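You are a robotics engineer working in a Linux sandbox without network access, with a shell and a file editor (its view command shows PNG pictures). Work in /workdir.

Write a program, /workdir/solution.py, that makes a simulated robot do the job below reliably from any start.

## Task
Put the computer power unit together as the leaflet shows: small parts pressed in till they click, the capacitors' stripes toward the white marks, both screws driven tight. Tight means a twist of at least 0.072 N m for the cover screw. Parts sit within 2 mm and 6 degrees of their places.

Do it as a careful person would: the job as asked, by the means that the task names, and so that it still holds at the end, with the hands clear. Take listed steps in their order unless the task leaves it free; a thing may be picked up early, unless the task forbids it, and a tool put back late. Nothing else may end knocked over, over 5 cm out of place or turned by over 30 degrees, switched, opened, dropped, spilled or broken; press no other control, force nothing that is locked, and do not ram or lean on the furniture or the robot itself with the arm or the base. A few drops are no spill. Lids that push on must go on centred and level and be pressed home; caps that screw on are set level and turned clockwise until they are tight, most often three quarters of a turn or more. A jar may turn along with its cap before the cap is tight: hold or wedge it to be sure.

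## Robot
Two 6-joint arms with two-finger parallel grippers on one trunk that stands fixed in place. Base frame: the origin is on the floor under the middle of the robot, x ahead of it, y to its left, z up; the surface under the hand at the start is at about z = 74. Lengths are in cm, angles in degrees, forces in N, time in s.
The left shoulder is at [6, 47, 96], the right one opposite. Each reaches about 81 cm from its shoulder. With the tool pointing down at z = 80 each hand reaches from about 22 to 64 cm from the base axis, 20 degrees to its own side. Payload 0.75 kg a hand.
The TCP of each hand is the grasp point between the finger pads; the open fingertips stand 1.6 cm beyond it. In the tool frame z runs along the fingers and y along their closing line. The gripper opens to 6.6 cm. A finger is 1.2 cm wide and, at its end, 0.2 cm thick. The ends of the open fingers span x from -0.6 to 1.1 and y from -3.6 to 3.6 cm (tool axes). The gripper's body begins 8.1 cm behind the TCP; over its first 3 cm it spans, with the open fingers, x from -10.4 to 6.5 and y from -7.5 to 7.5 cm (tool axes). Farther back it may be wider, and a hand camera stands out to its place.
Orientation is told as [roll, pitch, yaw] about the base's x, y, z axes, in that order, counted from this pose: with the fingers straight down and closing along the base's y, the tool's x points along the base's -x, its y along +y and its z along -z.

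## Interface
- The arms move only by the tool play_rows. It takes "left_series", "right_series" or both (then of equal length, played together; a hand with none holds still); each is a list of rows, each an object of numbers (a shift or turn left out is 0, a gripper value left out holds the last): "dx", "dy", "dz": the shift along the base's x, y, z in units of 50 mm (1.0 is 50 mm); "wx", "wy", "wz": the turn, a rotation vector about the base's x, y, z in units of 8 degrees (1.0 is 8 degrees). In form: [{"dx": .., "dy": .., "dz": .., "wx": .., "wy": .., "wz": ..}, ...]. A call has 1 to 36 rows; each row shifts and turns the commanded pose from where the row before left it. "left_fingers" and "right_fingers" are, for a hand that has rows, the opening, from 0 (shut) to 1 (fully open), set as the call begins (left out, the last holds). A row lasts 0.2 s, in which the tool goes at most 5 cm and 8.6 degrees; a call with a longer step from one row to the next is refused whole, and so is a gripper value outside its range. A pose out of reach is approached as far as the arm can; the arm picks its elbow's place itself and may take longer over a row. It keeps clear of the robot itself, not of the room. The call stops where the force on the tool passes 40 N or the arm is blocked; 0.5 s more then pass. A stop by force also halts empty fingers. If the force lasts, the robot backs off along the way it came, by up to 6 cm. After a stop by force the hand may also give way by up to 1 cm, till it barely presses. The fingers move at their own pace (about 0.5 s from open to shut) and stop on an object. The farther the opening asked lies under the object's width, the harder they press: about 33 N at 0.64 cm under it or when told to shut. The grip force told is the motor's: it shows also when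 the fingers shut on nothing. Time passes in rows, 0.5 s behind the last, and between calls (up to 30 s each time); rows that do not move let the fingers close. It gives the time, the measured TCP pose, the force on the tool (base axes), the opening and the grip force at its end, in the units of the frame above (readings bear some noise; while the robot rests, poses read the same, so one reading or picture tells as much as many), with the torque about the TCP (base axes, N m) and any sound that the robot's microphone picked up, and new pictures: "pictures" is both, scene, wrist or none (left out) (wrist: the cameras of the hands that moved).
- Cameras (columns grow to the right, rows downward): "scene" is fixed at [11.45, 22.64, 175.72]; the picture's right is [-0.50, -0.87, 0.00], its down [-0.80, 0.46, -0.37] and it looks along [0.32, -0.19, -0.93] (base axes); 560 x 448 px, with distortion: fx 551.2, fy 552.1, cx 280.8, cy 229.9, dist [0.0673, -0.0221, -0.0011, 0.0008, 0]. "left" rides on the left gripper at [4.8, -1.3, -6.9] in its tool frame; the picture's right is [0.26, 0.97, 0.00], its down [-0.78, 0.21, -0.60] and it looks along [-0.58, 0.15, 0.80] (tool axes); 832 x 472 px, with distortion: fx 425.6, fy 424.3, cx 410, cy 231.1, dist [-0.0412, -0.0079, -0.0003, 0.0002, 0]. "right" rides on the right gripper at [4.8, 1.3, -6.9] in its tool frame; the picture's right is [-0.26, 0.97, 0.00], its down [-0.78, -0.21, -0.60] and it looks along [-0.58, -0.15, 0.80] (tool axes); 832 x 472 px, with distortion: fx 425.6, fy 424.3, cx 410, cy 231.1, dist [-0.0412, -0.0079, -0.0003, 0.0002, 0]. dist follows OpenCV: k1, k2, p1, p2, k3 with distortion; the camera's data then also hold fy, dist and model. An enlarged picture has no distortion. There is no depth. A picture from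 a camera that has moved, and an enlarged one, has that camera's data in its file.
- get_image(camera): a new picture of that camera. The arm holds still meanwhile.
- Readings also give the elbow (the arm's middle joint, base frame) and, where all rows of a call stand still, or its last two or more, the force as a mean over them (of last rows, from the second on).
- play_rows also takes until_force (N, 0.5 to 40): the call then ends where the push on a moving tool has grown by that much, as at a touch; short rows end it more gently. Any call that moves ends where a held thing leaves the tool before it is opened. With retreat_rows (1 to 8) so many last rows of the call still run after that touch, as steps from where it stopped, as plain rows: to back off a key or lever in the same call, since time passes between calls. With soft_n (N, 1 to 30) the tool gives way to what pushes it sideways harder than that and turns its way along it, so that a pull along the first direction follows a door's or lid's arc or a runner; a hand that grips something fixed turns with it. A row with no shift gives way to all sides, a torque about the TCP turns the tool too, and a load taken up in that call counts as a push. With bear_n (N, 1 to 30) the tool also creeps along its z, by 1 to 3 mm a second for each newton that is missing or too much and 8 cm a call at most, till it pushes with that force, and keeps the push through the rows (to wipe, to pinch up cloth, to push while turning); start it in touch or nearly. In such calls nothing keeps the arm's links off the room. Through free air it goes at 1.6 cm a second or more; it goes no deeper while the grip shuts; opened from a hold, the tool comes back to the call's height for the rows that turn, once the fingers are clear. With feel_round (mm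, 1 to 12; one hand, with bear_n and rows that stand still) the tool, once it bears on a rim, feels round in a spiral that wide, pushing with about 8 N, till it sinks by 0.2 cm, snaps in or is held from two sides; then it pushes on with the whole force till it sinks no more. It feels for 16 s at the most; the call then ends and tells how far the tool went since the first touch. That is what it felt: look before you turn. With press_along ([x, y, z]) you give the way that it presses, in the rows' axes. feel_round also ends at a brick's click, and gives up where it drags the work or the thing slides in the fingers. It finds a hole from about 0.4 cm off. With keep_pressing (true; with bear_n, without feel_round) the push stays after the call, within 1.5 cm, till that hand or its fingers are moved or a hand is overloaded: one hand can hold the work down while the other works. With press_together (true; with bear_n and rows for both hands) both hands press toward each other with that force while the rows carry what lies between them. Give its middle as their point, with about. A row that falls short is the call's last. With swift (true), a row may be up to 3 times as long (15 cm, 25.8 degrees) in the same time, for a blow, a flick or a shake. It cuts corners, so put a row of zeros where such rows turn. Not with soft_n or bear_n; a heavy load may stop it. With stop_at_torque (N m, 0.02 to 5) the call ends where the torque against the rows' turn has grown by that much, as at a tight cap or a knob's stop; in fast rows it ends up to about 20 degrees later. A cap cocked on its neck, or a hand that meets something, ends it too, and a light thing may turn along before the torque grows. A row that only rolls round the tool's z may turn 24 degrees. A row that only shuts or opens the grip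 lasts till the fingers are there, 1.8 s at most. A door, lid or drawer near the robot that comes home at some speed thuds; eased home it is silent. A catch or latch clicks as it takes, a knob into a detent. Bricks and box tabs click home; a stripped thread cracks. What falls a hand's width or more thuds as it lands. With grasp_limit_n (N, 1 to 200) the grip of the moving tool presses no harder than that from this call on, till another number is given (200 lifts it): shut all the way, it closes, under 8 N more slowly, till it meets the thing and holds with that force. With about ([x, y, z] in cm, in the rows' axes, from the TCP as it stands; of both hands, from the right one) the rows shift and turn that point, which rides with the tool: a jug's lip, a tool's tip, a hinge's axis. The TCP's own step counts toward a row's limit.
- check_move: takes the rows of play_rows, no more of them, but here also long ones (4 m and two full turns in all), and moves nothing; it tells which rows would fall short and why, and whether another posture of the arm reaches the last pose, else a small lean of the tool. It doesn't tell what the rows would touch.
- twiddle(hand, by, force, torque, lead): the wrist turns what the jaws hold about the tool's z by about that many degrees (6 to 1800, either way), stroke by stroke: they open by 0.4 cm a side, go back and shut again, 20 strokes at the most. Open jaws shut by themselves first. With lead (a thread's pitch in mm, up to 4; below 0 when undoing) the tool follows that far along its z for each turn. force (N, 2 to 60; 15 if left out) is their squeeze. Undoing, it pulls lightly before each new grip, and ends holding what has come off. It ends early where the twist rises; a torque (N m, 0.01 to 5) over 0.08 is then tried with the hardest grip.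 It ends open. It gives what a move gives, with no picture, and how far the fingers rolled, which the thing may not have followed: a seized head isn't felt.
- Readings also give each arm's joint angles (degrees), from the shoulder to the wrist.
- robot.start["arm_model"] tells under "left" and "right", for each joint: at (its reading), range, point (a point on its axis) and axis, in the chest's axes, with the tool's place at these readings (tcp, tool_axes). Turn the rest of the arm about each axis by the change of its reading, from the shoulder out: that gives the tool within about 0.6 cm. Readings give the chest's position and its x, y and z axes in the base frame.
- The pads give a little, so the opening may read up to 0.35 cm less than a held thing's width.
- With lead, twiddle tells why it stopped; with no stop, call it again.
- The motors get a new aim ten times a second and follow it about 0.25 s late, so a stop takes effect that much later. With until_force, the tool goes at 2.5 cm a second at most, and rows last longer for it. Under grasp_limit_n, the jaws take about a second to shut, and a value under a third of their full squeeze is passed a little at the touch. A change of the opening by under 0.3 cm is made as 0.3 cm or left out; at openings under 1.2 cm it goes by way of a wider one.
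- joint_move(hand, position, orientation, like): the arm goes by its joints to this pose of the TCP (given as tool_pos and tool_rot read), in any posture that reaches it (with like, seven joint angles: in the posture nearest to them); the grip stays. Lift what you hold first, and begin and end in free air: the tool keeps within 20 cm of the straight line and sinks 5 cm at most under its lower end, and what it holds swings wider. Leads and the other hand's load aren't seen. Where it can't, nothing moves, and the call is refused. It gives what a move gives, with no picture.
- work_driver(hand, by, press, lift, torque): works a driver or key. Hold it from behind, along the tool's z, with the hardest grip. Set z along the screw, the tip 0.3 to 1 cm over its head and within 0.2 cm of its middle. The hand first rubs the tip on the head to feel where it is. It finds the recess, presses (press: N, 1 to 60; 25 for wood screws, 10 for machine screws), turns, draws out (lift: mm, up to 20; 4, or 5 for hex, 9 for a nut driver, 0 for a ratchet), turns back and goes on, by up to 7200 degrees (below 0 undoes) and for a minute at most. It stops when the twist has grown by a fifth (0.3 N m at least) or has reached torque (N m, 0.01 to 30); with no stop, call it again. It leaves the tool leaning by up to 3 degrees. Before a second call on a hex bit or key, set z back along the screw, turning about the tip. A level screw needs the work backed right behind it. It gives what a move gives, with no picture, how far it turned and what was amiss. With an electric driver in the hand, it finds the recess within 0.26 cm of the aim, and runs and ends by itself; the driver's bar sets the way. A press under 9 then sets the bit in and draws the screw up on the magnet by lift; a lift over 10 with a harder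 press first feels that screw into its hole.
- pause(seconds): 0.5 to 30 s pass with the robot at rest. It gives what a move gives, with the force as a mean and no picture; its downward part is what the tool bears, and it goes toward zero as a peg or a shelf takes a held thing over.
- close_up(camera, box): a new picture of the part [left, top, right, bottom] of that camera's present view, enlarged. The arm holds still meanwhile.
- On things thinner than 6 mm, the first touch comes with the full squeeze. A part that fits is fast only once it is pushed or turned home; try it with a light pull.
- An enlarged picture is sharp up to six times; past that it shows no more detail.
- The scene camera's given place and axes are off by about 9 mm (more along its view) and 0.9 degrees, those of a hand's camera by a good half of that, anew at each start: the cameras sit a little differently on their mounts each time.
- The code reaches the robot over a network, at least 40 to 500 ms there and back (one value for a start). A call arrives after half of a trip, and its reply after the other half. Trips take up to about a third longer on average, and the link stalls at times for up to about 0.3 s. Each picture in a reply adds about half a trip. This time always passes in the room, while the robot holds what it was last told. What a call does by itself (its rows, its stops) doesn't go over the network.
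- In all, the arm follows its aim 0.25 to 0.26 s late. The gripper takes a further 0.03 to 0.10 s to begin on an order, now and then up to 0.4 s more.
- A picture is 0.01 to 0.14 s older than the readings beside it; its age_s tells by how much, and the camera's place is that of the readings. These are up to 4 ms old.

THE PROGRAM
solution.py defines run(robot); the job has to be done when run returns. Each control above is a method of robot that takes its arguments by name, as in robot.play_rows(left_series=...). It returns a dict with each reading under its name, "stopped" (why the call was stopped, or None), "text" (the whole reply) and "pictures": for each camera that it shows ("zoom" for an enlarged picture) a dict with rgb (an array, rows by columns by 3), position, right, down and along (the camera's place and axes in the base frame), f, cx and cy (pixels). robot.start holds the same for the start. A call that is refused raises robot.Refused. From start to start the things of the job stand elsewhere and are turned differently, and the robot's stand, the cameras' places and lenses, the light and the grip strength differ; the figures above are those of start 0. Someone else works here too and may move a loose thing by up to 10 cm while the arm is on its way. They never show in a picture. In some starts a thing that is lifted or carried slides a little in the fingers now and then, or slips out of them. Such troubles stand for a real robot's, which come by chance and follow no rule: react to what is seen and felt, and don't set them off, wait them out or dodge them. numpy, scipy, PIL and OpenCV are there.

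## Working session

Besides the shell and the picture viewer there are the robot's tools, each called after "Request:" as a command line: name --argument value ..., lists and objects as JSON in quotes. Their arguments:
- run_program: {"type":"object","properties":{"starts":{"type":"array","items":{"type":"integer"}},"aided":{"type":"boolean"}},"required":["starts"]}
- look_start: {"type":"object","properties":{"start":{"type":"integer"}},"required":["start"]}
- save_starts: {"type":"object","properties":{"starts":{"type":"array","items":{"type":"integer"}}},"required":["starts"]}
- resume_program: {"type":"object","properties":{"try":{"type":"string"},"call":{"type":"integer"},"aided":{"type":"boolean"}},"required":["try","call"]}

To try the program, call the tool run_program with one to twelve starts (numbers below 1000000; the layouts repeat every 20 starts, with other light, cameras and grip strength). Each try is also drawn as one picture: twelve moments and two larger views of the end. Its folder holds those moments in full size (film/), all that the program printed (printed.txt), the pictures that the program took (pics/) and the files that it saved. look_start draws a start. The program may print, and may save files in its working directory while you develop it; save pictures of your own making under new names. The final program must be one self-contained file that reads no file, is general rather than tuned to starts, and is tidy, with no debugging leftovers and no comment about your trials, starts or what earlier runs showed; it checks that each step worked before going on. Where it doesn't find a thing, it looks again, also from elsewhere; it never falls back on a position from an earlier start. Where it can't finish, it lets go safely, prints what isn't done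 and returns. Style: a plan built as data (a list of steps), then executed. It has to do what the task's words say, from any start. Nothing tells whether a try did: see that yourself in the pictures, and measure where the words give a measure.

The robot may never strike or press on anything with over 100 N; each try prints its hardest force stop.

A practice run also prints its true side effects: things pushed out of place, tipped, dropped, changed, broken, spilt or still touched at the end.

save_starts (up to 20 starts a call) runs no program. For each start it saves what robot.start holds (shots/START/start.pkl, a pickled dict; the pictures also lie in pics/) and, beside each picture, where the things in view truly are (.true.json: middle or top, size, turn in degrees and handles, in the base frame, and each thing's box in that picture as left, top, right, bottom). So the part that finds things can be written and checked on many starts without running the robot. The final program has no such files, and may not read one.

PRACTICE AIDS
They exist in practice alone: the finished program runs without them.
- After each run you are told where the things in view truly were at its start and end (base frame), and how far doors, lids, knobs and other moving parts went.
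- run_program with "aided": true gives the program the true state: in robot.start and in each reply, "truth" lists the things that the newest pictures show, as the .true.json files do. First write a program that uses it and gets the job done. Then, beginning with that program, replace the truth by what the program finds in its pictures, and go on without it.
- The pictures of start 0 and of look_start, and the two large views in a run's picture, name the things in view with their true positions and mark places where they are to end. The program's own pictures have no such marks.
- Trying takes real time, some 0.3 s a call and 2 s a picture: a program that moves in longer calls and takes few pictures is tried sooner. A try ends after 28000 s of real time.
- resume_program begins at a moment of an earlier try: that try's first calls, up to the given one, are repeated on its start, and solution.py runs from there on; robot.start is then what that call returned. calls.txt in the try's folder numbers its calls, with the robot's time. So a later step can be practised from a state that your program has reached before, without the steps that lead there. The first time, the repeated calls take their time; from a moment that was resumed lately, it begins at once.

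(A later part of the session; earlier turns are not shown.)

```bash
cd /workdir && wc -l src/*.py dev/*.py && cat build.py
```

```text
   128 src/a_geom.py
   110 src/b_mesh.py
   176 src/c_models.py
   361 src/d_vision.py
   174 src/e_arm.py
   152 src/f_terrain.py
   190 src/g_scene.py
   207 src/h_search.py
   136 src/i_grasp.py
   238 src/j_moving.py
   244 src/k_handling.py
   267 src/l_screws.py
    69 src/m_plan.py
   165 dev/c_models_0.py
   173 dev/c_models_1.py
    68 dev/collect1.py
    30 dev/collect2.py
    19 dev/data1.py
    35 dev/devlib.py
    34 dev/env.py
    12 dev/fits006.py
    24 dev/hooks.py
    15 dev/leads.py
     8 dev/mk.py
    28 dev/off.py
    21 dev/ortho.py
     5 dev/pl.py
    36 dev/plansim.py
    17 dev/plot.py
    58 dev/pnp0.py
    18 dev/rec.py
     3 dev/state.py
     6 dev/t.py
    11 dev/t1.py
    84 dev/tune.py
    16 dev/why.py
    34 dev/x1.py
    12 dev/x10.py
    22 dev/x11.py
    20 dev/x12.py
    19 dev/x13.py
    32 dev/x14.py
    30 dev/x15.py
    22 dev/x16.py
    38 dev/x17.py
    47 dev/x18.py
    37 dev/x19.py
    23 dev/x2.py
     8 dev/x20.py
    55 dev/x3.py
    36 dev/x4.py
    29 dev/x5.py
    28 dev/x6.py
    22 dev/x7.py
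    21 dev/x8.py
    27 dev/x9.py
  3900 total
import sys,glob
# build.py [extra files]: src/*.py (or those named after --only) + extras -> solution.py
args=sys.argv[1:]
parts=sorted(glob.glob('src/*.py'))
if args and args[0].startswith('--upto='):
    u=args.pop(0)[7:]; parts=[p for p in parts if p[4]<=u]
open('solution.py','w').write('\n\n'.join(open(p).read().rstrip('\n')+'\n' for p in parts+args))
```

```bash
cd /workdir && cat src/e_arm.py src/f_terrain.py
```

```text
# ---------------------------------------------------------------- arms

SIDES = {'left': 1, 'right': -1}
FULL_OPENING = 6.6
ROW_SHIFT, ROW_TURN = 5.0, 8.0
FRICTION_BAND = np.array([0.2, 0.58, 0.24, 0.06, 0.05, 0.15])
ROCKING = np.array([0, 0, 0, 0, 0, 1.2])
GRAVITY_SAG = np.array([0.0, 0.0, -0.9, 0.0, 0.3, 0.0])
STIFFNESS = np.array([0.75, 4.6, 4.0, 0.33, 0.65, 0.18])
WANDER = np.array([0.05, 0.05, 0.05, 0.2, 0.2, 0.2])


class Trouble(Exception):
    """A step went wrong; the text tells how."""


def camera_pose(picture):
    axes = np.c_[picture['right'], picture['down'], picture['along']]
    return pose(picture['position'], Rotation.from_matrix(axes).as_matrix())


def rows_between(start, end):
    step = gap(start, end) / np.repeat([ROW_SHIFT, ROW_TURN], 3)
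    count = int(max(norm(step[:3]), norm(step[3:])) / 0.95) + 1
    return [dict(zip(('dx', 'dy', 'dz', 'wx', 'wy', 'wz'), (step / count).tolist()))] * count


class Motors:
    """Drives an arm by its joint readings.

    A joint moves only once its command is ahead of it by its friction band. That
    lead is tracked, and is added to each move in the way that the joint has to go.
    """

    def __init__(self, robot, side):
        self.robot, self.side = robot, side
        self.kinematics = Kinematics((6.0, 47.0 * SIDES[side], 96.0), -SIDES[side])
        self.lead, self.push, self.clicks = np.zeros(6), np.zeros(6), 0
        self.read(robot.start)

    def read(self, reply):
        side = self.side
        rotation = Rotation.from_euler('xyz', reply[side + '_tool_rot'], degrees=True).as_matrix() @ DOWN
        self.reply = reply
        self.locate(pose(reply[side + '_tool_pos'], rotation))
        self.opening = reply[side + '_gripper_width']
        self.force = np.array(reply.get(side + '_mean force', reply[side + '_force']))
        self.clicks += 'snap' in reply['text'] or 'click' in reply['text']

    def locate(self, reading):
        self.reading, self.joints = reading, self.kinematics.backward(reading)

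    def crept(self, note, news):
        """Note where the arm is after it has stood still: its joints creep towards the command meanwhile."""
        command = self.joints + self.lead
        note(news)
        self.lead = command - self.joints

    def rows(self, commands):
        tools = [self.kinematics.forward(q + GRAVITY_SAG) for q in [self.joints + self.lead, *commands]]
        return [row for start, end in zip(tools, tools[1:]) for row in rows_between(start, end)]

    def play(self, commands, fine=False, **options):
        """Lead the command through these joint angles; tells whether every row was played.

        The robot ignores steps under about a millimetre, so fine moves rock the hand a little as they go.
        """
        if not np.isfinite(commands).all():
            raise Trouble(f'the {self.side} hand cannot reach that far')
        if fine:
            commands = [q + ROCKING * (-1)**k for k, q in enumerate(commands + commands[-1:])] + commands[-1:]
        rows = self.rows(commands)
        for first in range(0, len(rows), 36):
            self.read(self.robot.play_rows(**{self.side + '_series': rows[first:first + 36]}, **options))
            if self.reply['stopped'] or 'out of reach' in self.reply['text']:
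                self.lead, self.push = np.zeros(6), np.zeros(6)
                return False
        self.lead = commands[-1] - self.joints
        return True

    def follow(self, path, touching=False, pushes=None, **options):
        """Move along these joint angles, with a further lead for each if it is to push; tells whether every row was played."""
        band = FRICTION_BAND * (1, norm((self.reading[:3, 3] - self.kinematics.shoulder)[:2]) / 50, 1, 1, 1, 1)
        lead, way, commands = self.lead - self.push, np.zeros(6), []
        last = turned = self.joints
        for joints in path:
            now = np.where(np.abs(joints - last) > 0.03, np.sign(joints - last), 0)
            turned = np.where(now * way < 0, last, turned)
            way, last = np.where(now, now, way), np.where(now, joints, last)
            lead = np.where(now, now * np.maximum(band, now * lead), lead)
            commands.append(joints + lead)
        pushes = np.zeros((len(commands), 6)) if pushes is None else pushes
        commands, self.push = list(commands + pushes), pushes[-1]
        if not self.play(commands + commands[-1:], **options):
            return False
        if not touching:
            self.lead = np.where((self.joints - turned) * way > 0.1, way * band, self.lead)
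        return True

    def set_opening(self, width, wait=3):
        fingers = {self.side + '_fingers': float(np.clip(width / FULL_OPENING, 0, 1))}
        self.play([self.joints + self.lead] * wait, **fingers)

    def gape(self):
        """The true gap between the fingers; the reading is less while they squeeze."""
        return self.opening + 0.15 * (self.reply[self.side + '_finger_force'] > 15)

    def may_reach(self, joints):
        """Whether the robot finds this posture clear of its own body."""
        step = gap(self.reading, self.kinematics.forward(joints)) / np.repeat([ROW_SHIFT, ROW_TURN], 3)
        row = dict(zip(('dx', 'dy', 'dz', 'wx', 'wy', 'wz'), step.tolist()))
        return 'every row' in self.robot.check_move(**{self.side + '_series': [row]})['text']


class Arm(Motors):
    """An arm in the world's axes. A Kalman filter learns, from each look, where the hand truly is.

    Its state holds four errors of six numbers each: of the robot's stand, of the
    joint readings, of the hand on the wrist, and a small rest that wanders as the arm moves.
    """

    def __init__(self, robot, side):
        self.errors, self.stand = np.zeros(24), np.eye(4)
        self.doubt = spread_of(1.5, 1.5, 1, 0.4, 0.4, 2, *[2.0] * 6, *[0.12] * 3, *[0.7] * 3, *WANDER)
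        self.reading = None
        super().__init__(robot, side)
        self.mount = self.told_mount = inverse(self.reading) @ camera_pose(robot.start['pictures'][side])

    def locate(self, reading):
        before = self.reading
        super().locate(reading)
        if before is not None:
            kept = math.exp(-norm(gap(before, self.reading) / np.repeat([8.0, 25.0], 3)))
            fade = np.r_[np.ones(18), np.full(6, kept)]
            self.errors *= fade
            self.doubt *= np.outer(fade, fade)
            self.doubt[18:, 18:] += (1 - kept**2) * spread_of(*WANDER)

    def ends(self):
        stand, _, hand, wander = self.errors.reshape(4, 6)
        return nudged(np.eye(4), stand) @ self.stand, nudged(np.eye(4), hand + wander)

    def tool(self, joints=None):
        stand, hand = self.ends()
        return stand @ self.kinematics.forward((self.joints if joints is None else joints) + self.errors[6:12]) @ hand

    def joints_for(self, tools):
        stand, hand = self.ends()
        return self.kinematics.backward(inverse(stand) @ tools @ inverse(hand)) - self.errors[6:12]

    def jacobian(self, joints=None):
        joints = self.joints if joints is None else joints
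        return both(self.ends()[0]) @ self.kinematics.jacobian(joints + self.errors[6:12])

    def spine(self):
        """Points along the hand and the forearm."""
        tool, points, _ = self.kinematics.chain(self.joints + self.errors[6:12])
        return carry(self.ends()[0], np.linspace([tool[:3, 3], points[3]], points[[3, 2]], 4).reshape(-1, 3))

    def sensitivity(self):
        tool = self.tool()
        return np.hstack([lever(tool[:3, 3]), self.jacobian(), both(tool), both(tool)])

    def belief(self):
        rows = self.sensitivity()
        return Belief(self.side, 'world', self.tool(), rows @ self.doubt @ rows.T)

    def learn(self, belief):
        """Take over what a fit made of this arm's own belief."""
        rows, before = self.sensitivity(), self.belief().spread
        gain = self.doubt @ rows.T @ np.linalg.inv(before)
        for _ in range(3):
            self.errors += gain @ gap(self.tool(), belief.mean)
        self.doubt -= gain @ (before - belief.spread) @ gain.T
# ---------------------------------------------------------------- keeping clear

MARGINS = np.array([0.1, 0.2, 0.4, 0.8, 1.5, 2.5, 4.5])


def lattice(xs, ys, zs, spacing):
    """Points on the faces of a box."""
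    axes = [np.linspace(a, b, int(math.ceil((b - a) / spacing)) + 1) for a, b in (xs, ys, zs)]
    points = corners(*axes)
    return points[((points == points.min(0)) | (points == points.max(0))).any(1)]


def finger_outline():
    """Points on the finger of the +y side, with the grade of margin that each needs."""
    points = []
    for z in (1.6, 1.25, 0.9, 0.45, 0.0, -0.6, -1.2, -2.0, -2.8, -3.6):
        part = (1.6 - z) / 5.2
        for x in np.linspace(-0.2 - 1.8 * part, 0.8 + 1.2 * part, 3 + int(3 * part)):
            points += [(x, y, z, 0 if z > -0.1 else 1) for y in (0.5 * part, 0.16 + 2.25 * part)]
    knuckle = lattice((-2.8, 2.8), (0.55, 3.2), (-7.0, -4.5), 1.4)
    return np.vstack([points, np.c_[knuckle, np.full(len(knuckle), 2)]])


FINGER = finger_outline()
PALM = np.vstack([np.c_[points, np.full(len(points), grade)] for points, grade in (
    (lattice((-3.1, 3.1), (-7.5, 7.5), (-9.6, -7.2), 1.6), 3),
    (lattice((3.1, 6.5), (-2.6, 2.6), (-9.6, -6.9), 1.8), 3),
    (lattice((-2.1, 2.1), (-2.1, 2.1), (-2.3, 0), 1.5) @ turn(-25 * Y) + (-8.25, 0, -10.4), 3),
    (lattice((-3.0, 3.0), (-3.0, 3.0), (-22.0, -10.0), 3.0), 4))])


def hand_outline(opening):
    finger = FINGER + (0, opening / 2, 0, 0)
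    return np.vstack([finger, finger * (1, -1, 1, 1), PALM])


def surface_points(mesh, count):
    """Points strewn evenly over a mesh, the face of each, and the area that each stands for."""
    a, b, c = (mesh.points[mesh.faces[:, k]] for k in range(3))
    areas = np.cumsum(np.linalg.norm(np.cross(b - a, c - a), axis=1) / 2)
    face = np.searchsorted(areas, (np.arange(count) + 0.5) / count * areas[-1])
    u, v = np.sqrt(np.arange(count) * 0.7549 % 1)[:, None], (np.arange(count) * 0.5698 % 1)[:, None]
    return a[face] * (1 - u) + b[face] * u * (1 - v) + c[face] * u * v, face, areas[-1] / count


class Terrain:
    """How high things stand over each spot. What clears it may also rise straight up."""

    CELL, CORNER, SHAPE = 0.1, np.array([-40.0, -60.0]), (800, 1200)

    def __init__(self, things):
        heights = np.full(self.SHAPE, -1.2, np.float32)
        tops = np.vstack([carry(place, mesh.points)[mesh.faces[mesh.normals @ place[2, :3] > -0.01]]
                          for mesh, place in things])
        outlines = np.rint((tops[..., 1::-1] - self.CORNER[::-1]) / self.CELL * 16).astype(np.int32)
        levels = tops[..., 2].max(1)
        for k in np.argsort(levels):
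            cv2.fillConvexPoly(heights, outlines[k], float(levels[k]), shift=4)
        self.heights, self.grown = heights, np.empty((len(MARGINS), *self.SHAPE), np.float32)
        reached = 0
        for grade, margin in enumerate(MARGINS):
            for reached in range(reached + 1, round(margin / self.CELL) + 1):
                shape = cv2.MORPH_CROSS if reached % 2 else cv2.MORPH_RECT
                heights = cv2.dilate(heights, cv2.getStructuringElement(shape, (3, 3)))
            self.grown[grade] = heights + 0.8 * margin

    def cells(self, points):
        cells = np.clip((points[..., :2] - self.CORNER) / self.CELL + 0.5, 0, np.subtract(self.SHAPE, 1)).astype(int)
        return cells[..., 0], cells[..., 1]

    def room(self, points, grades):
        """How far each point lies over the terrain grown by the margin of its grade."""
        return points[..., 2] - self.grown[(np.clip(grades, 0, len(MARGINS) - 1), *self.cells(points))]

    def clearance(self, tools, outline, extra=0):
        """The least room of an outline, for each of a stack of poses."""
        points = outline[:, :3] @ np.swapaxes(tools[:, :3, :3], 1, 2) + tools[:, None, :3, 3]
        return self.room(points, outline[:, 3].astype(int) + extra).min(1)

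    def forearm_clearance(self, arm, joints):
        swing, upper = np.radians(arm.kinematics.sense * joints[:, 0]), np.radians(joints[:, 1] + UPPER_ARM_BEND)
        lower = np.radians(joints[:, 1] + joints[:, 2])
        along = np.linspace(0.3, 1.0, 6) * FOREARM
        out = UPPER_ARM * np.sin(upper)[:, None] + np.sin(lower)[:, None] * along
        up = UPPER_ARM * np.cos(upper)[:, None] + np.cos(lower)[:, None] * along
        points = np.stack([out * np.cos(swing)[:, None], out * np.sin(swing)[:, None], up - 2.0], -1)
        return self.room(carry(arm.ends()[0], points + arm.kinematics.shoulder), 6).min(1)

    def in_sight(self, eyes, target):
        """Whether the target can be seen from each of these places."""
        rays = eyes - target
        steps = np.arange(1.0, 20.0, 0.2)[:, None, None] * rays / np.linalg.norm(rays, axis=1, keepdims=True) + target
        return (steps[..., 2] > self.heights[self.cells(steps)]).all(0)


def strain(joints):
    """How awkward postures are; infinite where the arm cannot hold them or steer well."""
    with np.errstate(invalid='ignore'):
        slack = np.minimum(joints - JOINT_LOW, JOINT_HIGH - joints).min(-1)
        stretch = joints[..., 2] - UPPER_ARM_BEND
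        usable = (slack > 3) & (stretch > 14) & (joints[..., 4] > 12)
        cost = (np.maximum(35 - stretch, 0) / 20)**2 + (np.maximum(30 - joints[..., 4], 0) / 18)**2
        cost += (np.maximum(15 - slack, 0) / 12)**2 + (joints[..., 3] / 150)**2
    return np.where(usable, cost, np.inf)


def eased(count):
    return (1 - np.cos(np.linspace(0, np.pi, count + 1)[1:])) / 2


def straight(arm, start, end, pace=1.0):
    """Joint angles along the straight line between two poses, a row apart."""
    step = gap(start, end)
    count = int(1.6 * max(norm(step[:3]) / pace, norm(step[3:]) / (3 * pace))) + 1
    return arm.joints_for(np.array([nudged(start, step * part) for part in eased(count)]))


def arch(start, end, rise):
    """Joint angles from one posture to another, with the shoulder raised on the way."""
    count = int(1.6 * max(np.abs((end - start) * (2.2, 2.2, 1.5, 1, 1, 0.7)).max() / 9, rise / 3)) + 2
    parts = eased(count)
    path = start + parts[:, None] * (end - start)
    lift = rise * 2 * np.sqrt(parts * (1 - parts))
    path[:, 1] -= lift
    path[:, 4] = np.clip(path[:, 4] + lift * np.cos(np.radians(path[:, 3])), 5, JOINT_HIGH[4] - 3)
    return path


def way_to(arm, goal, terrain, outline):
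    """Joint angles that lead to a pose: straight up, over everything, and straight down."""
    def stairs(tool, margin):
        lifts = np.array([0.0, 1.5, 3.0, 5.0, 7.0, 9.0, 12.0, 15.0, 18.0, 22.0])
        tools = np.array([shifted(tool, lift * Z) for lift in lifts])
        joints = arm.joints_for(tools)
        fine = (terrain.clearance(tools, outline, margin) > 0) & (joints[:, 2] > UPPER_ARM_BEND + 8)
        fine &= (joints > JOINT_LOW).all(1) & (joints < JOINT_HIGH).all(1)
        return list(zip(lifts[fine], tools[fine], joints[fine]))[:3]

    start = arm.tool()
    for near, far in ((2, 3), (2, 2), (1, 2), (1, 1)):
        choices = [(up[0] + down[0] + 0.7 * rise, up, down, rise)
                   for up in stairs(start, near) for down in stairs(goal, near) for rise in (0, 4, 8, 13, 19, 27)]
        for _, up, down, rise in sorted(choices, key=lambda choice: choice[0]):
            path = arch(up[2], down[2], rise)
            dense = np.linspace(np.vstack([up[2], path[:-1]]), path, 3, endpoint=False).reshape(-1, 6)
            tools = np.array([arm.tool(joints) for joints in dense])
            away = np.minimum(*[np.linalg.norm(tools[:, :3, 3] - end[1][:3, 3], axis=1) for end in (up, down)]) > 4
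            if (terrain.clearance(tools, outline, near).min() > -0.1 and terrain.forearm_clearance(arm, dense).min() > 0
                    and (terrain.clearance(tools, outline, far)[away] > 0).all()):
                return [*(straight(arm, start, up[1]) if up[0] else ()), *path,
                        *(straight(arm, down[1], goal) if down[0] else ())]
    return None
```

```bash
cd /workdir && cat src/g_scene.py src/h_search.py
```

```text
# ---------------------------------------------------------------- what is where

MESHES = {name: Mesh(solids) for name, solids in dict(
    bench=bench_solids(), case=case_solids(), board=board_solids(), fuse=fuse_solids(), choke=choke_solids(),
    card=card_solids(), capacitor=capacitor_solids(), fan=fan_solids(), cover=cover_solids(), screw=screw_solids(),
    driver=driver_solids(), finger=finger_solids(), finger2=mirrored(finger_solids()), knuckle=knuckle_solids(),
    knuckle2=mirrored(knuckle_solids())).items()}
LEAFLET = Mesh([solid for k in range(9) for solid in box((17 + 1.5 * k, 40), (-34, 34), (-1, 3 * k + 2.5), 'white')])
TRUNK = Mesh(box((-5, 17.2), (-62, 62), (70, 83.5), 'black'))
UNSEEN = Mesh(box((-15, 15), (-38, 42), (0, 9.3), 'black'))
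ELBOW_ROOM = Mesh(post(0, 0, 8.0, (-8, 8), 'black'))
BENCH_HEIGHT = 75.2
TALL_PARTS = {'board', 'fan', 'cover'}

# Where the kit's holders keep their parts, and how closely.
HELD_READY = {
    'case': (pose((1, 0, 0)), (0.06, 0.06, 0.01, 0.05, 0.05, 0.5)),
    'board': (pose((6, 17.1, 1.36)), (0.1, 0.1, 0.03, 0.3, 0.3, 1)),
    'fuse': (pose((-11.5, 17, 1.1)), (0.03, 0.05, 0.03, 1, 0.1, 1)),
    'card': (pose((-11.5, 26.5, 0.3)), (0.08, 0.05, 0.03, 1, 3, 2)),
    'driver': (pose((*DRIVER_STAND, 0)), (0.3, 0.3, 0.1, 3, 3, 0.1)),
}
LEAST_DOUBT = spread_of(0.01, 0.01, 0.01, 0.1, 0.1, 0.1)


def kind_of(name):
    return name.split()[0]


def finger_bodies(frame, opening, blind):
    return [Body(MESHES[name + suffix], frame, pose(sign * opening / 2 * Y), blind or name == 'knuckle')
            for name in ('finger', 'knuckle') for suffix, sign in (('', 1), ('2', -1))]


def locate_bench(views):
    """The pose of the work board in the base frame: the oblong that covers the most brown."""
    xs, ys = np.arange(-10, 110, 0.5), np.arange(-70, 80, 0.5)
    ground = np.stack(np.broadcast_arrays(xs[:, None], ys, BENCH_HEIGHT), -1)
    votes = np.zeros(ground.shape[:2], np.float32)
    for view in views:
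        lit, hues = view.tones[..., 0] > 3.45, view.tones[..., 1:]
        hues = hues - np.median(hues[lit & (hues[..., 0] < np.median(hues[lit][:, 0]))], 0)
        brown = np.square((hues - (0.42, 0.04)) / (0.13, 0.05)).sum(-1) < 2.4
        pixels = view.project({'base': np.eye(4)}, ground)
        votes += look_up(np.float32(brown - 0.5 * (lit & (hues[..., 0] < 0.2))), pixels) * view.holds(pixels)
    around = corners(*[np.arange(-45, 45.1, 0.5)] * 2, [0]).reshape(181, 181, 3)
    best = []
    for yaw in range(-12, 13, 2):
        outside = (np.abs(around @ turn(yaw * Z)[:, :2]) - (15, 38)).max(-1)
        shape = np.float32(2.0 * (outside < 0) - (outside < 4))
        _, score, _, (column, row) = cv2.minMaxLoc(cv2.filter2D(votes, -1, shape, borderType=cv2.BORDER_CONSTANT))
        best.append((score, xs[row], ys[column], yaw))
    _, x, y, yaw = max(best)
    return pose((x, y, BENCH_HEIGHT), turn(yaw * Z))


class Scene:
    """Beliefs about the parts, kept true by the pictures of the hand cameras."""

    def __init__(self, robot):
        self.robot = robot
        self.arms = {side: Arm(robot, side) for side in SIDES}
        self.beliefs = {name: Belief(name, 'world', place, spread_of(*doubt)) for name, (place, doubt) in HELD_READY.items()}
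        self.last_seen, self.doubts = {}, []

    def pose_of(self, name):
        if name in self.beliefs:
            return self.pose_of(self.beliefs[name].parent) @ self.beliefs[name].mean
        return self.arms[name].tool() if name in self.arms else np.eye(4)

    def poses(self):
        return {name: self.pose_of(name) for name in ['world', *self.arms, *self.beliefs]}

    def bodies(self, without=()):
        return [Body(MESHES['bench'], 'world')] + [
            Body(MESHES[kind_of(name)], name) for name in self.beliefs if name not in without]

    def put(self, name, parent, place, doubt):
        """Believe that a part lies at this place in the world and from now on rides on parent."""
        self.beliefs[name] = Belief(name, parent, inverse(self.pose_of(parent)) @ place, spread_of(*doubt))

    def forget(self, name):
        self.last_seen[name] = self.pose_of(name)
        del self.beliefs[name]

    def loosen(self, name, spread):
        """Allow that a part has shifted since it was last seen."""
        self.beliefs[name] = self.beliefs[name]._replace(spread=self.beliefs[name].spread + spread)

    def terrain(self, arm, without=(), added=()):
        held = [name for name, belief in self.beliefs.items() if belief.parent in self.arms]
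        things = [(body.mesh, self.pose_of(body.frame)) for body in self.bodies([*held, *without])]
        things += [(LEAFLET, np.eye(4)), (TRUNK, arm.ends()[0])] + [(UNSEEN, np.eye(4))] * bool(TALL_PARTS - set(self.beliefs))
        other = self.arms.get(self.beliefs['driver'].parent, arm)
        if other is not arm and 'driver' not in without:
            things += [(ELBOW_ROOM, pose(point)) for point in other.spine()]
        return Terrain([*things, *added])

    def view(self, arm, around=None):
        """A new picture from a hand's camera, enlarged to take in some points if they are given."""
        if around is None:
            picture = self.robot.get_image(camera=arm.side)['pictures'][arm.side]
        else:
            picture = self.robot.close_up(camera=arm.side, box=self.zoom_box(arm, around))['pictures']['zoom']
        arm.crept(arm.locate, camera_pose(picture) @ inverse(arm.told_mount))
        fingers = [body for hand in self.arms.values() for body in finger_bodies(hand.side, hand.gape(), True)]
        return View(picture, arm.side, arm.mount, fingers)

    def zoom_box(self, arm, points):
        wide = self.robot.start['pictures'][arm.side]
        size = np.array(wide['rgb'].shape[1::-1])
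        local = carry(inverse(arm.tool() @ arm.mount), points)
        pixels = wide['f'] * local[:, :2] / np.maximum(local[:, 2:], 2.0) + (wide['cx'], wide['cy'])
        low, high = np.clip(pixels.min(0), 0, size), np.clip(pixels.max(0), 0, size)
        half = size / 2 * np.clip(((high - low) / size).max(), 0.25, 1.0)
        middle = np.clip((low + high) / 2, half, size - half)
        return [int(value) for value in (*(middle - half), *(middle + half))]

    def fit(self, arm, views):
        return Fit(views, self.bodies(), self.poses(), [arm.belief(), *self.beliefs.values()])

    def adopt(self, arm, fit):
        arm.learn(fit.belief(arm.side))
        for name, old in self.beliefs.items():
            new = fit.belief(name, old.parent)
            self.beliefs[name] = new._replace(spread=new.spread + LEAST_DOUBT * (np.diag(new.spread) < 0.98 * np.diag(old.spread)))

    def look(self, arm, around=None, wide=True, focus=None):
        """Bring the beliefs in line with new pictures: a wide one, and one enlarged around some points."""
        views = [self.view(arm)] if wide else []
        if around is not None:
            views.append(self.view(arm, around))
        fit, doubt = self.fit(arm, views), arm.belief().spread
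        if np.trace(doubt[:3, :3]) > 0.3**2:
            fit.search(arm.side, doubt, (8, 4))
        fit.refine(10, 6, 4)
        if not self.registered(fit):
            fit = self.fit(arm, views).search(arm.side, 9 * doubt, (8, 4)).refine(10, 6, 4)
        if focus and fit.support(focus)[0] < 0.55:
            axes = both(fit.poses[self.beliefs[focus].parent])
            slack = 16 * axes @ self.beliefs[focus].spread @ axes.T
            again = Fit(views, fit.bodies, fit.poses, fit.beliefs).search(focus, slack, (12, 6)).refine(8, 5, 4)
            fit = max(fit, again, key=lambda candidate: candidate.support(focus)[0])
        if self.registered(fit):
            self.adopt(arm, fit)
        return fit

    @staticmethod
    def registered(fit):
        share, count = fit.support('world', *fit.riders('case'))
        return share > 0.5 or count < 40

    def outline_of(self, name, margin=0.0, place=None):
        """The corners of a box around a part."""
        points = MESHES[kind_of(name)].points
        return carry(self.pose_of(name) if place is None else place, corners(*zip(points.min(0) - margin, points.max(0) + margin)))

    def calibrate_camera(self, arm):
        """Find where a camera sits on its hand from how the fingers show; returns a view with open fingers."""
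        views = []
        for opening in (1.2, 2.6, 4.4, FULL_OPENING):
            arm.set_opening(opening)
            picture = self.robot.get_image(camera=arm.side)['pictures'][arm.side]
            views.append(View(picture, 'camera', np.eye(4), finger_bodies('hand', arm.opening, False)))
        belief = Belief('camera', 'hand', arm.mount, spread_of(0.5, 0.5, 0.5, 0.5, 0.5, 0.5))
        fit = Fit(views, [], {'hand': np.eye(4), 'camera': arm.mount}, [belief])
        fit.search('camera', belief.spread, (12, 6)).refine(20, 10, 6, 4)
        if fit.support()[0] < 0.6:
            raise Trouble(f'the {arm.side} camera does not show its fingers clearly')
        arm.mount = fit.poses['camera']
        return picture

    def register(self, arm, picture):
        """Find the work board in an arm's first picture, and with it the arm's place in the world."""
        own = View(picture, 'base', arm.reading @ arm.mount)
        fixed = self.robot.get_image(camera='scene')['pictures']['scene']
        fixed = View(fixed, 'base', camera_pose(fixed))
        stands = [other.ends()[0] for other in self.arms.values() if other.errors.any()]
        stands += [inverse(locate_bench(views)) for views in ([own], [own, fixed], [fixed])]
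        view, tries = View(picture, arm.side, arm.mount, finger_bodies(arm.side, arm.opening, True)), []
        for arm.stand in stands:
            fit = self.fit(arm, [view]).search(arm.side, arm.belief().spread, (16, 8, 4)).refine(12, 8, 5, 4)
            tries.append((fit.support()[0] * (fit.support()[1] > 150), arm.stand, fit))
            if tries[-1][0] > 0.7:
                break
        support, arm.stand, fit = max(tries, key=lambda entry: entry[0])
        if support < 0.58:
            raise Trouble(f'the {arm.side} camera does not show the work board')
        self.adopt(arm, fit)
        return fit
# ---------------------------------------------------------------- finding loose parts


def lying(kind, rotation):
    """The pose in which a part rests on the bench, turned like this, with its middle over the origin."""
    points, middle = MESHES[kind].points @ rotation.T, rotation @ MESHES[kind].middle
    return pose((-middle[0], -middle[1], -points[:, 2].min()), rotation)


UPRIGHT = np.eye(3)
END_FOR_END = pose((0, 0, 4.0), turn(180 * X))
LETTERING = (-13.0, 0.8, 8.5)
# The paint that gives each loose part away, and the ways in which it can rest.
LOOSE = {
    'cover': ('slate', [lying('cover', UPRIGHT)]),
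    'fan': ('black', [lying('fan', UPRIGHT)]),
    'capacitor': ('blue', [lying('capacitor', turn(-90 * Y)), lying('capacitor', UPRIGHT)]),
    'choke': ('copper', [lying('choke', turn(94 * X)), lying('choke', UPRIGHT)]),
    'screw': ('zinc', [lying('screw', turn(80 * X))]),
    'board': ('ochre', [lying('board', UPRIGHT)]),
    'fuse': ('ivory', [lying('fuse', UPRIGHT)]),
    'card': ('green', [lying('card', turn(-90 * Y))]),
}
TONE_WIDTHS = {'brown': (0.4, 0.1, 0.04), 'copper': (0.45, 0.35, 0.16), 'blue': (0.45, 0.25, 0.09),
               'orange': (0.6, 0.3, 0.12), 'black': (0.5, 0.11, 0.04), 'slate': (0.55, 0.11, 0.04)}
Sighting = namedtuple('Sighting', 'match area support edges belief')


def is_big(kind):
    return MESHES[kind].radius > 4


def has_paint(indices, *paints):
    return np.isin(indices, [list(PAINTS).index(paint) for paint in paints])


def widened(mask, size):
    return cv2.dilate(mask.astype(np.uint8), np.ones((size, size), np.uint8)) > 0


class Evidence:
    """How much better than the bare bench or table each paint explains the pixels of a view."""

    def __init__(self, drawing, poses):
        self.view, self.poses, self.maps = drawing.view, poses, {}
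        ground = self.view.on_level(poses, np.indices(drawing.paint.shape)[::-1].transpose(1, 2, 0), 0.0)
        beyond = np.maximum(np.abs(ground[..., 0]) - 15, np.abs(ground[..., 1]) - 38)
        bench, table = has_paint(drawing.paint, 'brown', 'line'), has_paint(drawing.paint, 'table') & (beyond < 18)
        self.bare = ~widened(~(bench | table), 5) & ~widened(drawing.hidden, 15)
        cast = self.usual(self.view.tones, bench, tones(PAINTS['brown'][:3])) - tones(PAINTS['brown'][:3])
        self.tones = self.view.tones - cast
        grey = self.usual(self.tones, table & (beyond < 5) & (ground[..., 0] > -15), tones((175, 175, 170)))
        self.ground = np.where(bench, self.likelihood('brown'), self.likeness(grey, (0.25, 0.1, 0.04)))
        printed = (np.abs(ground[..., 0] - LETTERING[0]) < LETTERING[1]) & (np.abs(ground[..., 1]) < LETTERING[2])
        self.weights = np.float32(self.bare * np.where(printed, 0.4, 1.0))

    def usual(self, image, region, default):
        values = image[region & self.bare][::7]
        return np.median(values, 0) if len(values) > 70 else default

    def likeness(self, tone, widths):
        misses = (self.tones - tone) / np.float32(widths)
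        return np.log(np.exp(-0.5 * np.einsum('ijk,ijk->ij', misses, misses)) + 0.03)

    def likelihood(self, paint):
        return self.likeness(tones(PAINTS[paint][:3]), TONE_WIDTHS.get(paint, (0.7, 0.13, 0.05)))

    def of(self, paint):
        """From -1, where a pixel is surely bare, to 1, where it surely has this paint."""
        if paint not in self.maps:
            self.maps[paint] = np.float32(np.clip((self.likelihood(paint) - self.ground) / 2.5, -1, 1) * self.weights)
        return self.maps[paint]

    def hot_spots(self, kind, rest, count):
        """Places on the bench where much of a part's main paint shows."""
        mesh = MESHES[kind]
        height = carry(rest, mesh.middle)[2] * (1.2 if is_big(kind) else 1.0)
        ground = corners(np.arange(-17, 17, 0.2), np.arange(-40, 42, 0.2), [height]).reshape(170, -1, 3)
        pixels = self.view.project(self.poses, ground)
        seen = np.maximum(look_up(self.of(LOOSE[kind][0]), pixels), -0.2) * self.view.holds(pixels)
        heat = cv2.GaussianBlur(seen, (0, 0), 1.7 * mesh.radius)
        spots = []
        for _ in range(count):
            _, peak, _, (column, row) = cv2.minMaxLoc(heat)
            if peak > 0.1:
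                spots.append(ground[row, column] * (1, 1, 0))
            cv2.circle(heat, (column, row), int(6 * mesh.radius), -1, -1)
        return spots

    def cover(self, kind, places):
        """For each of a stack of poses: how much of a part's outline has its paints, in square cm."""
        mesh = MESHES[kind]
        points, face, area = surface_points(mesh, 260)
        local = inverse(self.view.camera(self.poses)) @ places
        turned = np.swapaxes(local[:, :3, :3], 1, 2)
        points = points @ turned + local[:, None, :3, 3]
        facing = -np.einsum('ijk,ijk->ij', mesh.normals[face] @ turned, points) / np.linalg.norm(points, axis=2)
        pixels = self.view.pixels(points)
        total = np.zeros(len(places))
        for paint in np.unique(mesh.paint[face]):
            mine = mesh.paint[face] == paint
            seen = look_up(self.of(list(PAINTS)[paint]), pixels[:, mine]) * self.view.holds(pixels[:, mine])
            total += area * (seen * np.maximum(facing[:, mine], 0)).sum(1)
        return total

    def best_place(self, kind, rest, spot, yaws):
        """The pose near a spot in which a part best fills what shows there."""
        reach, yaws = 0.6 * MESHES[kind].radius, np.asarray(yaws, float)
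        for sweep in (12.0, 4.0, 0.0):
            shifts = spot + corners(*[np.linspace(-reach, reach, 7)] * 2, [0])
            places = np.repeat([pose(rotation=turn(yaw * Z)) @ rest for yaw in yaws], len(shifts), 0)
            places[:, :3, 3] += np.tile(shifts, (len(yaws), 1))
            scores = self.cover(kind, places)
            best = int(np.argmax(scores))
            spot, reach = shifts[best % len(shifts)], reach / 3
            yaws = yaws[best // len(shifts)] + np.linspace(-sweep, sweep, 7)
        return places[best]


def agreement(fit, evidence, name):
    """How well the pixels that a part covers bear out its paints (-1 to 1), and their area in square cm."""
    drawing = next(drawing for drawing in fit.drawings if drawing.view is evidence.view)
    mine = (drawing.owner == [body.frame for body in drawing.bodies].index(name)) & evidence.bare
    total = sum(evidence.of(list(PAINTS)[paint])[mine & (drawing.paint == paint)].sum() for paint in np.unique(drawing.paint[mine]))
    return total / max(evidence.weights[mine].sum(), 1), float(np.square(drawing.depth[mine] / drawing.view.f).sum())


def resting_doubt(kind):
    return (1, 1, 0.04, 0.3, 0.3, 8) if is_big(kind) else (0.3, 0.3, 0.06, 4, 4, 10)


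def evidence_in(scene, view, without=()):
    poses = scene.poses()
    return Evidence(Drawing(view, scene.bodies(without), poses), poses)


def sightings(scene, evidence, name, rest, spot):
    """The ways in which a part may rest near a spot, each fitted to the picture, the best first."""
    kind, found = kind_of(name), []
    others = [body._replace(blind=body.frame != 'world') for body in scene.bodies([name])]
    for yaws in np.arange(0, 180 if kind == 'cover' else 360, 15).reshape(2, -1):
        place = evidence.best_place(kind, rest, spot, yaws)
        belief = Belief(name, 'world', place, spread_of(*resting_doubt(kind)))
        fit = Fit([evidence.view], others + [Body(MESHES[kind], name)], {**evidence.poses, name: place}, [belief])
        if is_big(kind):
            fit.search(name, spread_of(1, 1, 0.01, 0.1, 0.1, 8), (8, 4), 600).refine(8)
        fit.refine(5, 3)
        match, area = agreement(fit, evidence, name)
        found.append(Sighting(match, area, *fit.support(name), fit.belief(name)))
    return sorted(found, key=merit, reverse=True)


def merit(sighting):
    return sighting.match * sighting.area * sighting.support


def plausible(sighting, kind, strict):
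    middle = carry(sighting.belief.mean, MESHES[kind].middle)
    enough = sighting.area > (0.45 if strict else 0.2) * MESHES[kind].radius**2 * (0.5 if is_big(kind) else 1.0)
    return (enough and abs(middle[0]) < 19 and abs(middle[1]) < 42 and sighting.match > (0.55 if strict else 0.4)
            and sighting.support > (0.66 if strict else 0.5) and sighting.edges > (35 if strict else 6))


def spot_part(scene, arm, view, name):
    """Look for a missing part in a view, and confirm it enlarged; tells whether it was found."""
    kind, evidence = kind_of(name), evidence_in(scene, view)
    rests = LOOSE[kind][1]
    hunches = [sightings(scene, evidence, name, rest, spot)[0] for rest in rests
               for spot in evidence.hot_spots(kind, rest, 2 if is_big(kind) else 4)]
    tried = []
    for hunch in sorted(hunches, key=merit, reverse=True):
        spot = carry(hunch.belief.mean, MESHES[kind].middle) * (1, 1, 0)
        if not plausible(hunch, kind, False) or any(norm(spot - other) < 1.5 for other in tried):
            continue
        tried.append(spot)
        close = evidence_in(scene, scene.view(arm, scene.outline_of(name, 2.0, hunch.belief.mean)))
        best = max((sightings(scene, close, name, rest, spot)[0] for rest in rests), key=merit)
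        if plausible(best, kind, True):
            scene.beliefs[name] = best.belief._replace(spread=best.belief.spread + spread_of(0.15, 0.15, 0.02, 0.5, 0.5, 1))
            return True
    return False


def facing_shown(scene, view, name):
    """The pose of a fan or capacitor, turned round where its marks say so; None if no marked face is in sight."""
    place = scene.pose_of(name)
    eye = carry(inverse(place), view.camera(scene.poses())[:3, 3]) - MESHES[kind_of(name)].middle
    circle = np.array([turn(angle * Z) @ -X for angle in range(0, 360, 4)])

    def shades(points):
        pixels = view.project(scene.poses(), carry(place, points))
        return look_up(view.tones, pixels) if view.holds(pixels, 3).all() else None

    if kind_of(name) == 'fan':
        hub = shades(0.8 * circle @ turn(90 * X) + (0, math.copysign(1.3, eye[1]), 4.05))
        if hub is None or abs(unit(eye)[1]) < 0.35:
            return None
        return place if (np.median(hub[:, 1]) > 0.6) == (eye[1] > 0) else place @ pose(rotation=turn(180 * Z))
    if eye[2] < 0:
        place, eye = place @ END_FOR_END, eye * (1, -1, -1)
    rim, disc = shades(0.92 * circle + 4 * Z), shades(0.45 * circle + 4 * Z)
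    if rim is None or unit(eye - 2 * Z)[2] < 0.35:
        return None
    pale = sum(np.roll(rim[:, 0] + 0.5 * rim[:, 1], k) for k in range(-5, 6)) / 11
    if pale.max() - np.median(pale) + np.median(disc[:, 1]) - np.median(rim[:, 1]) < 0.65:
        return place @ END_FOR_END
    return place @ pose(rotation=turn(4 * np.argmax(pale) * Z))
```

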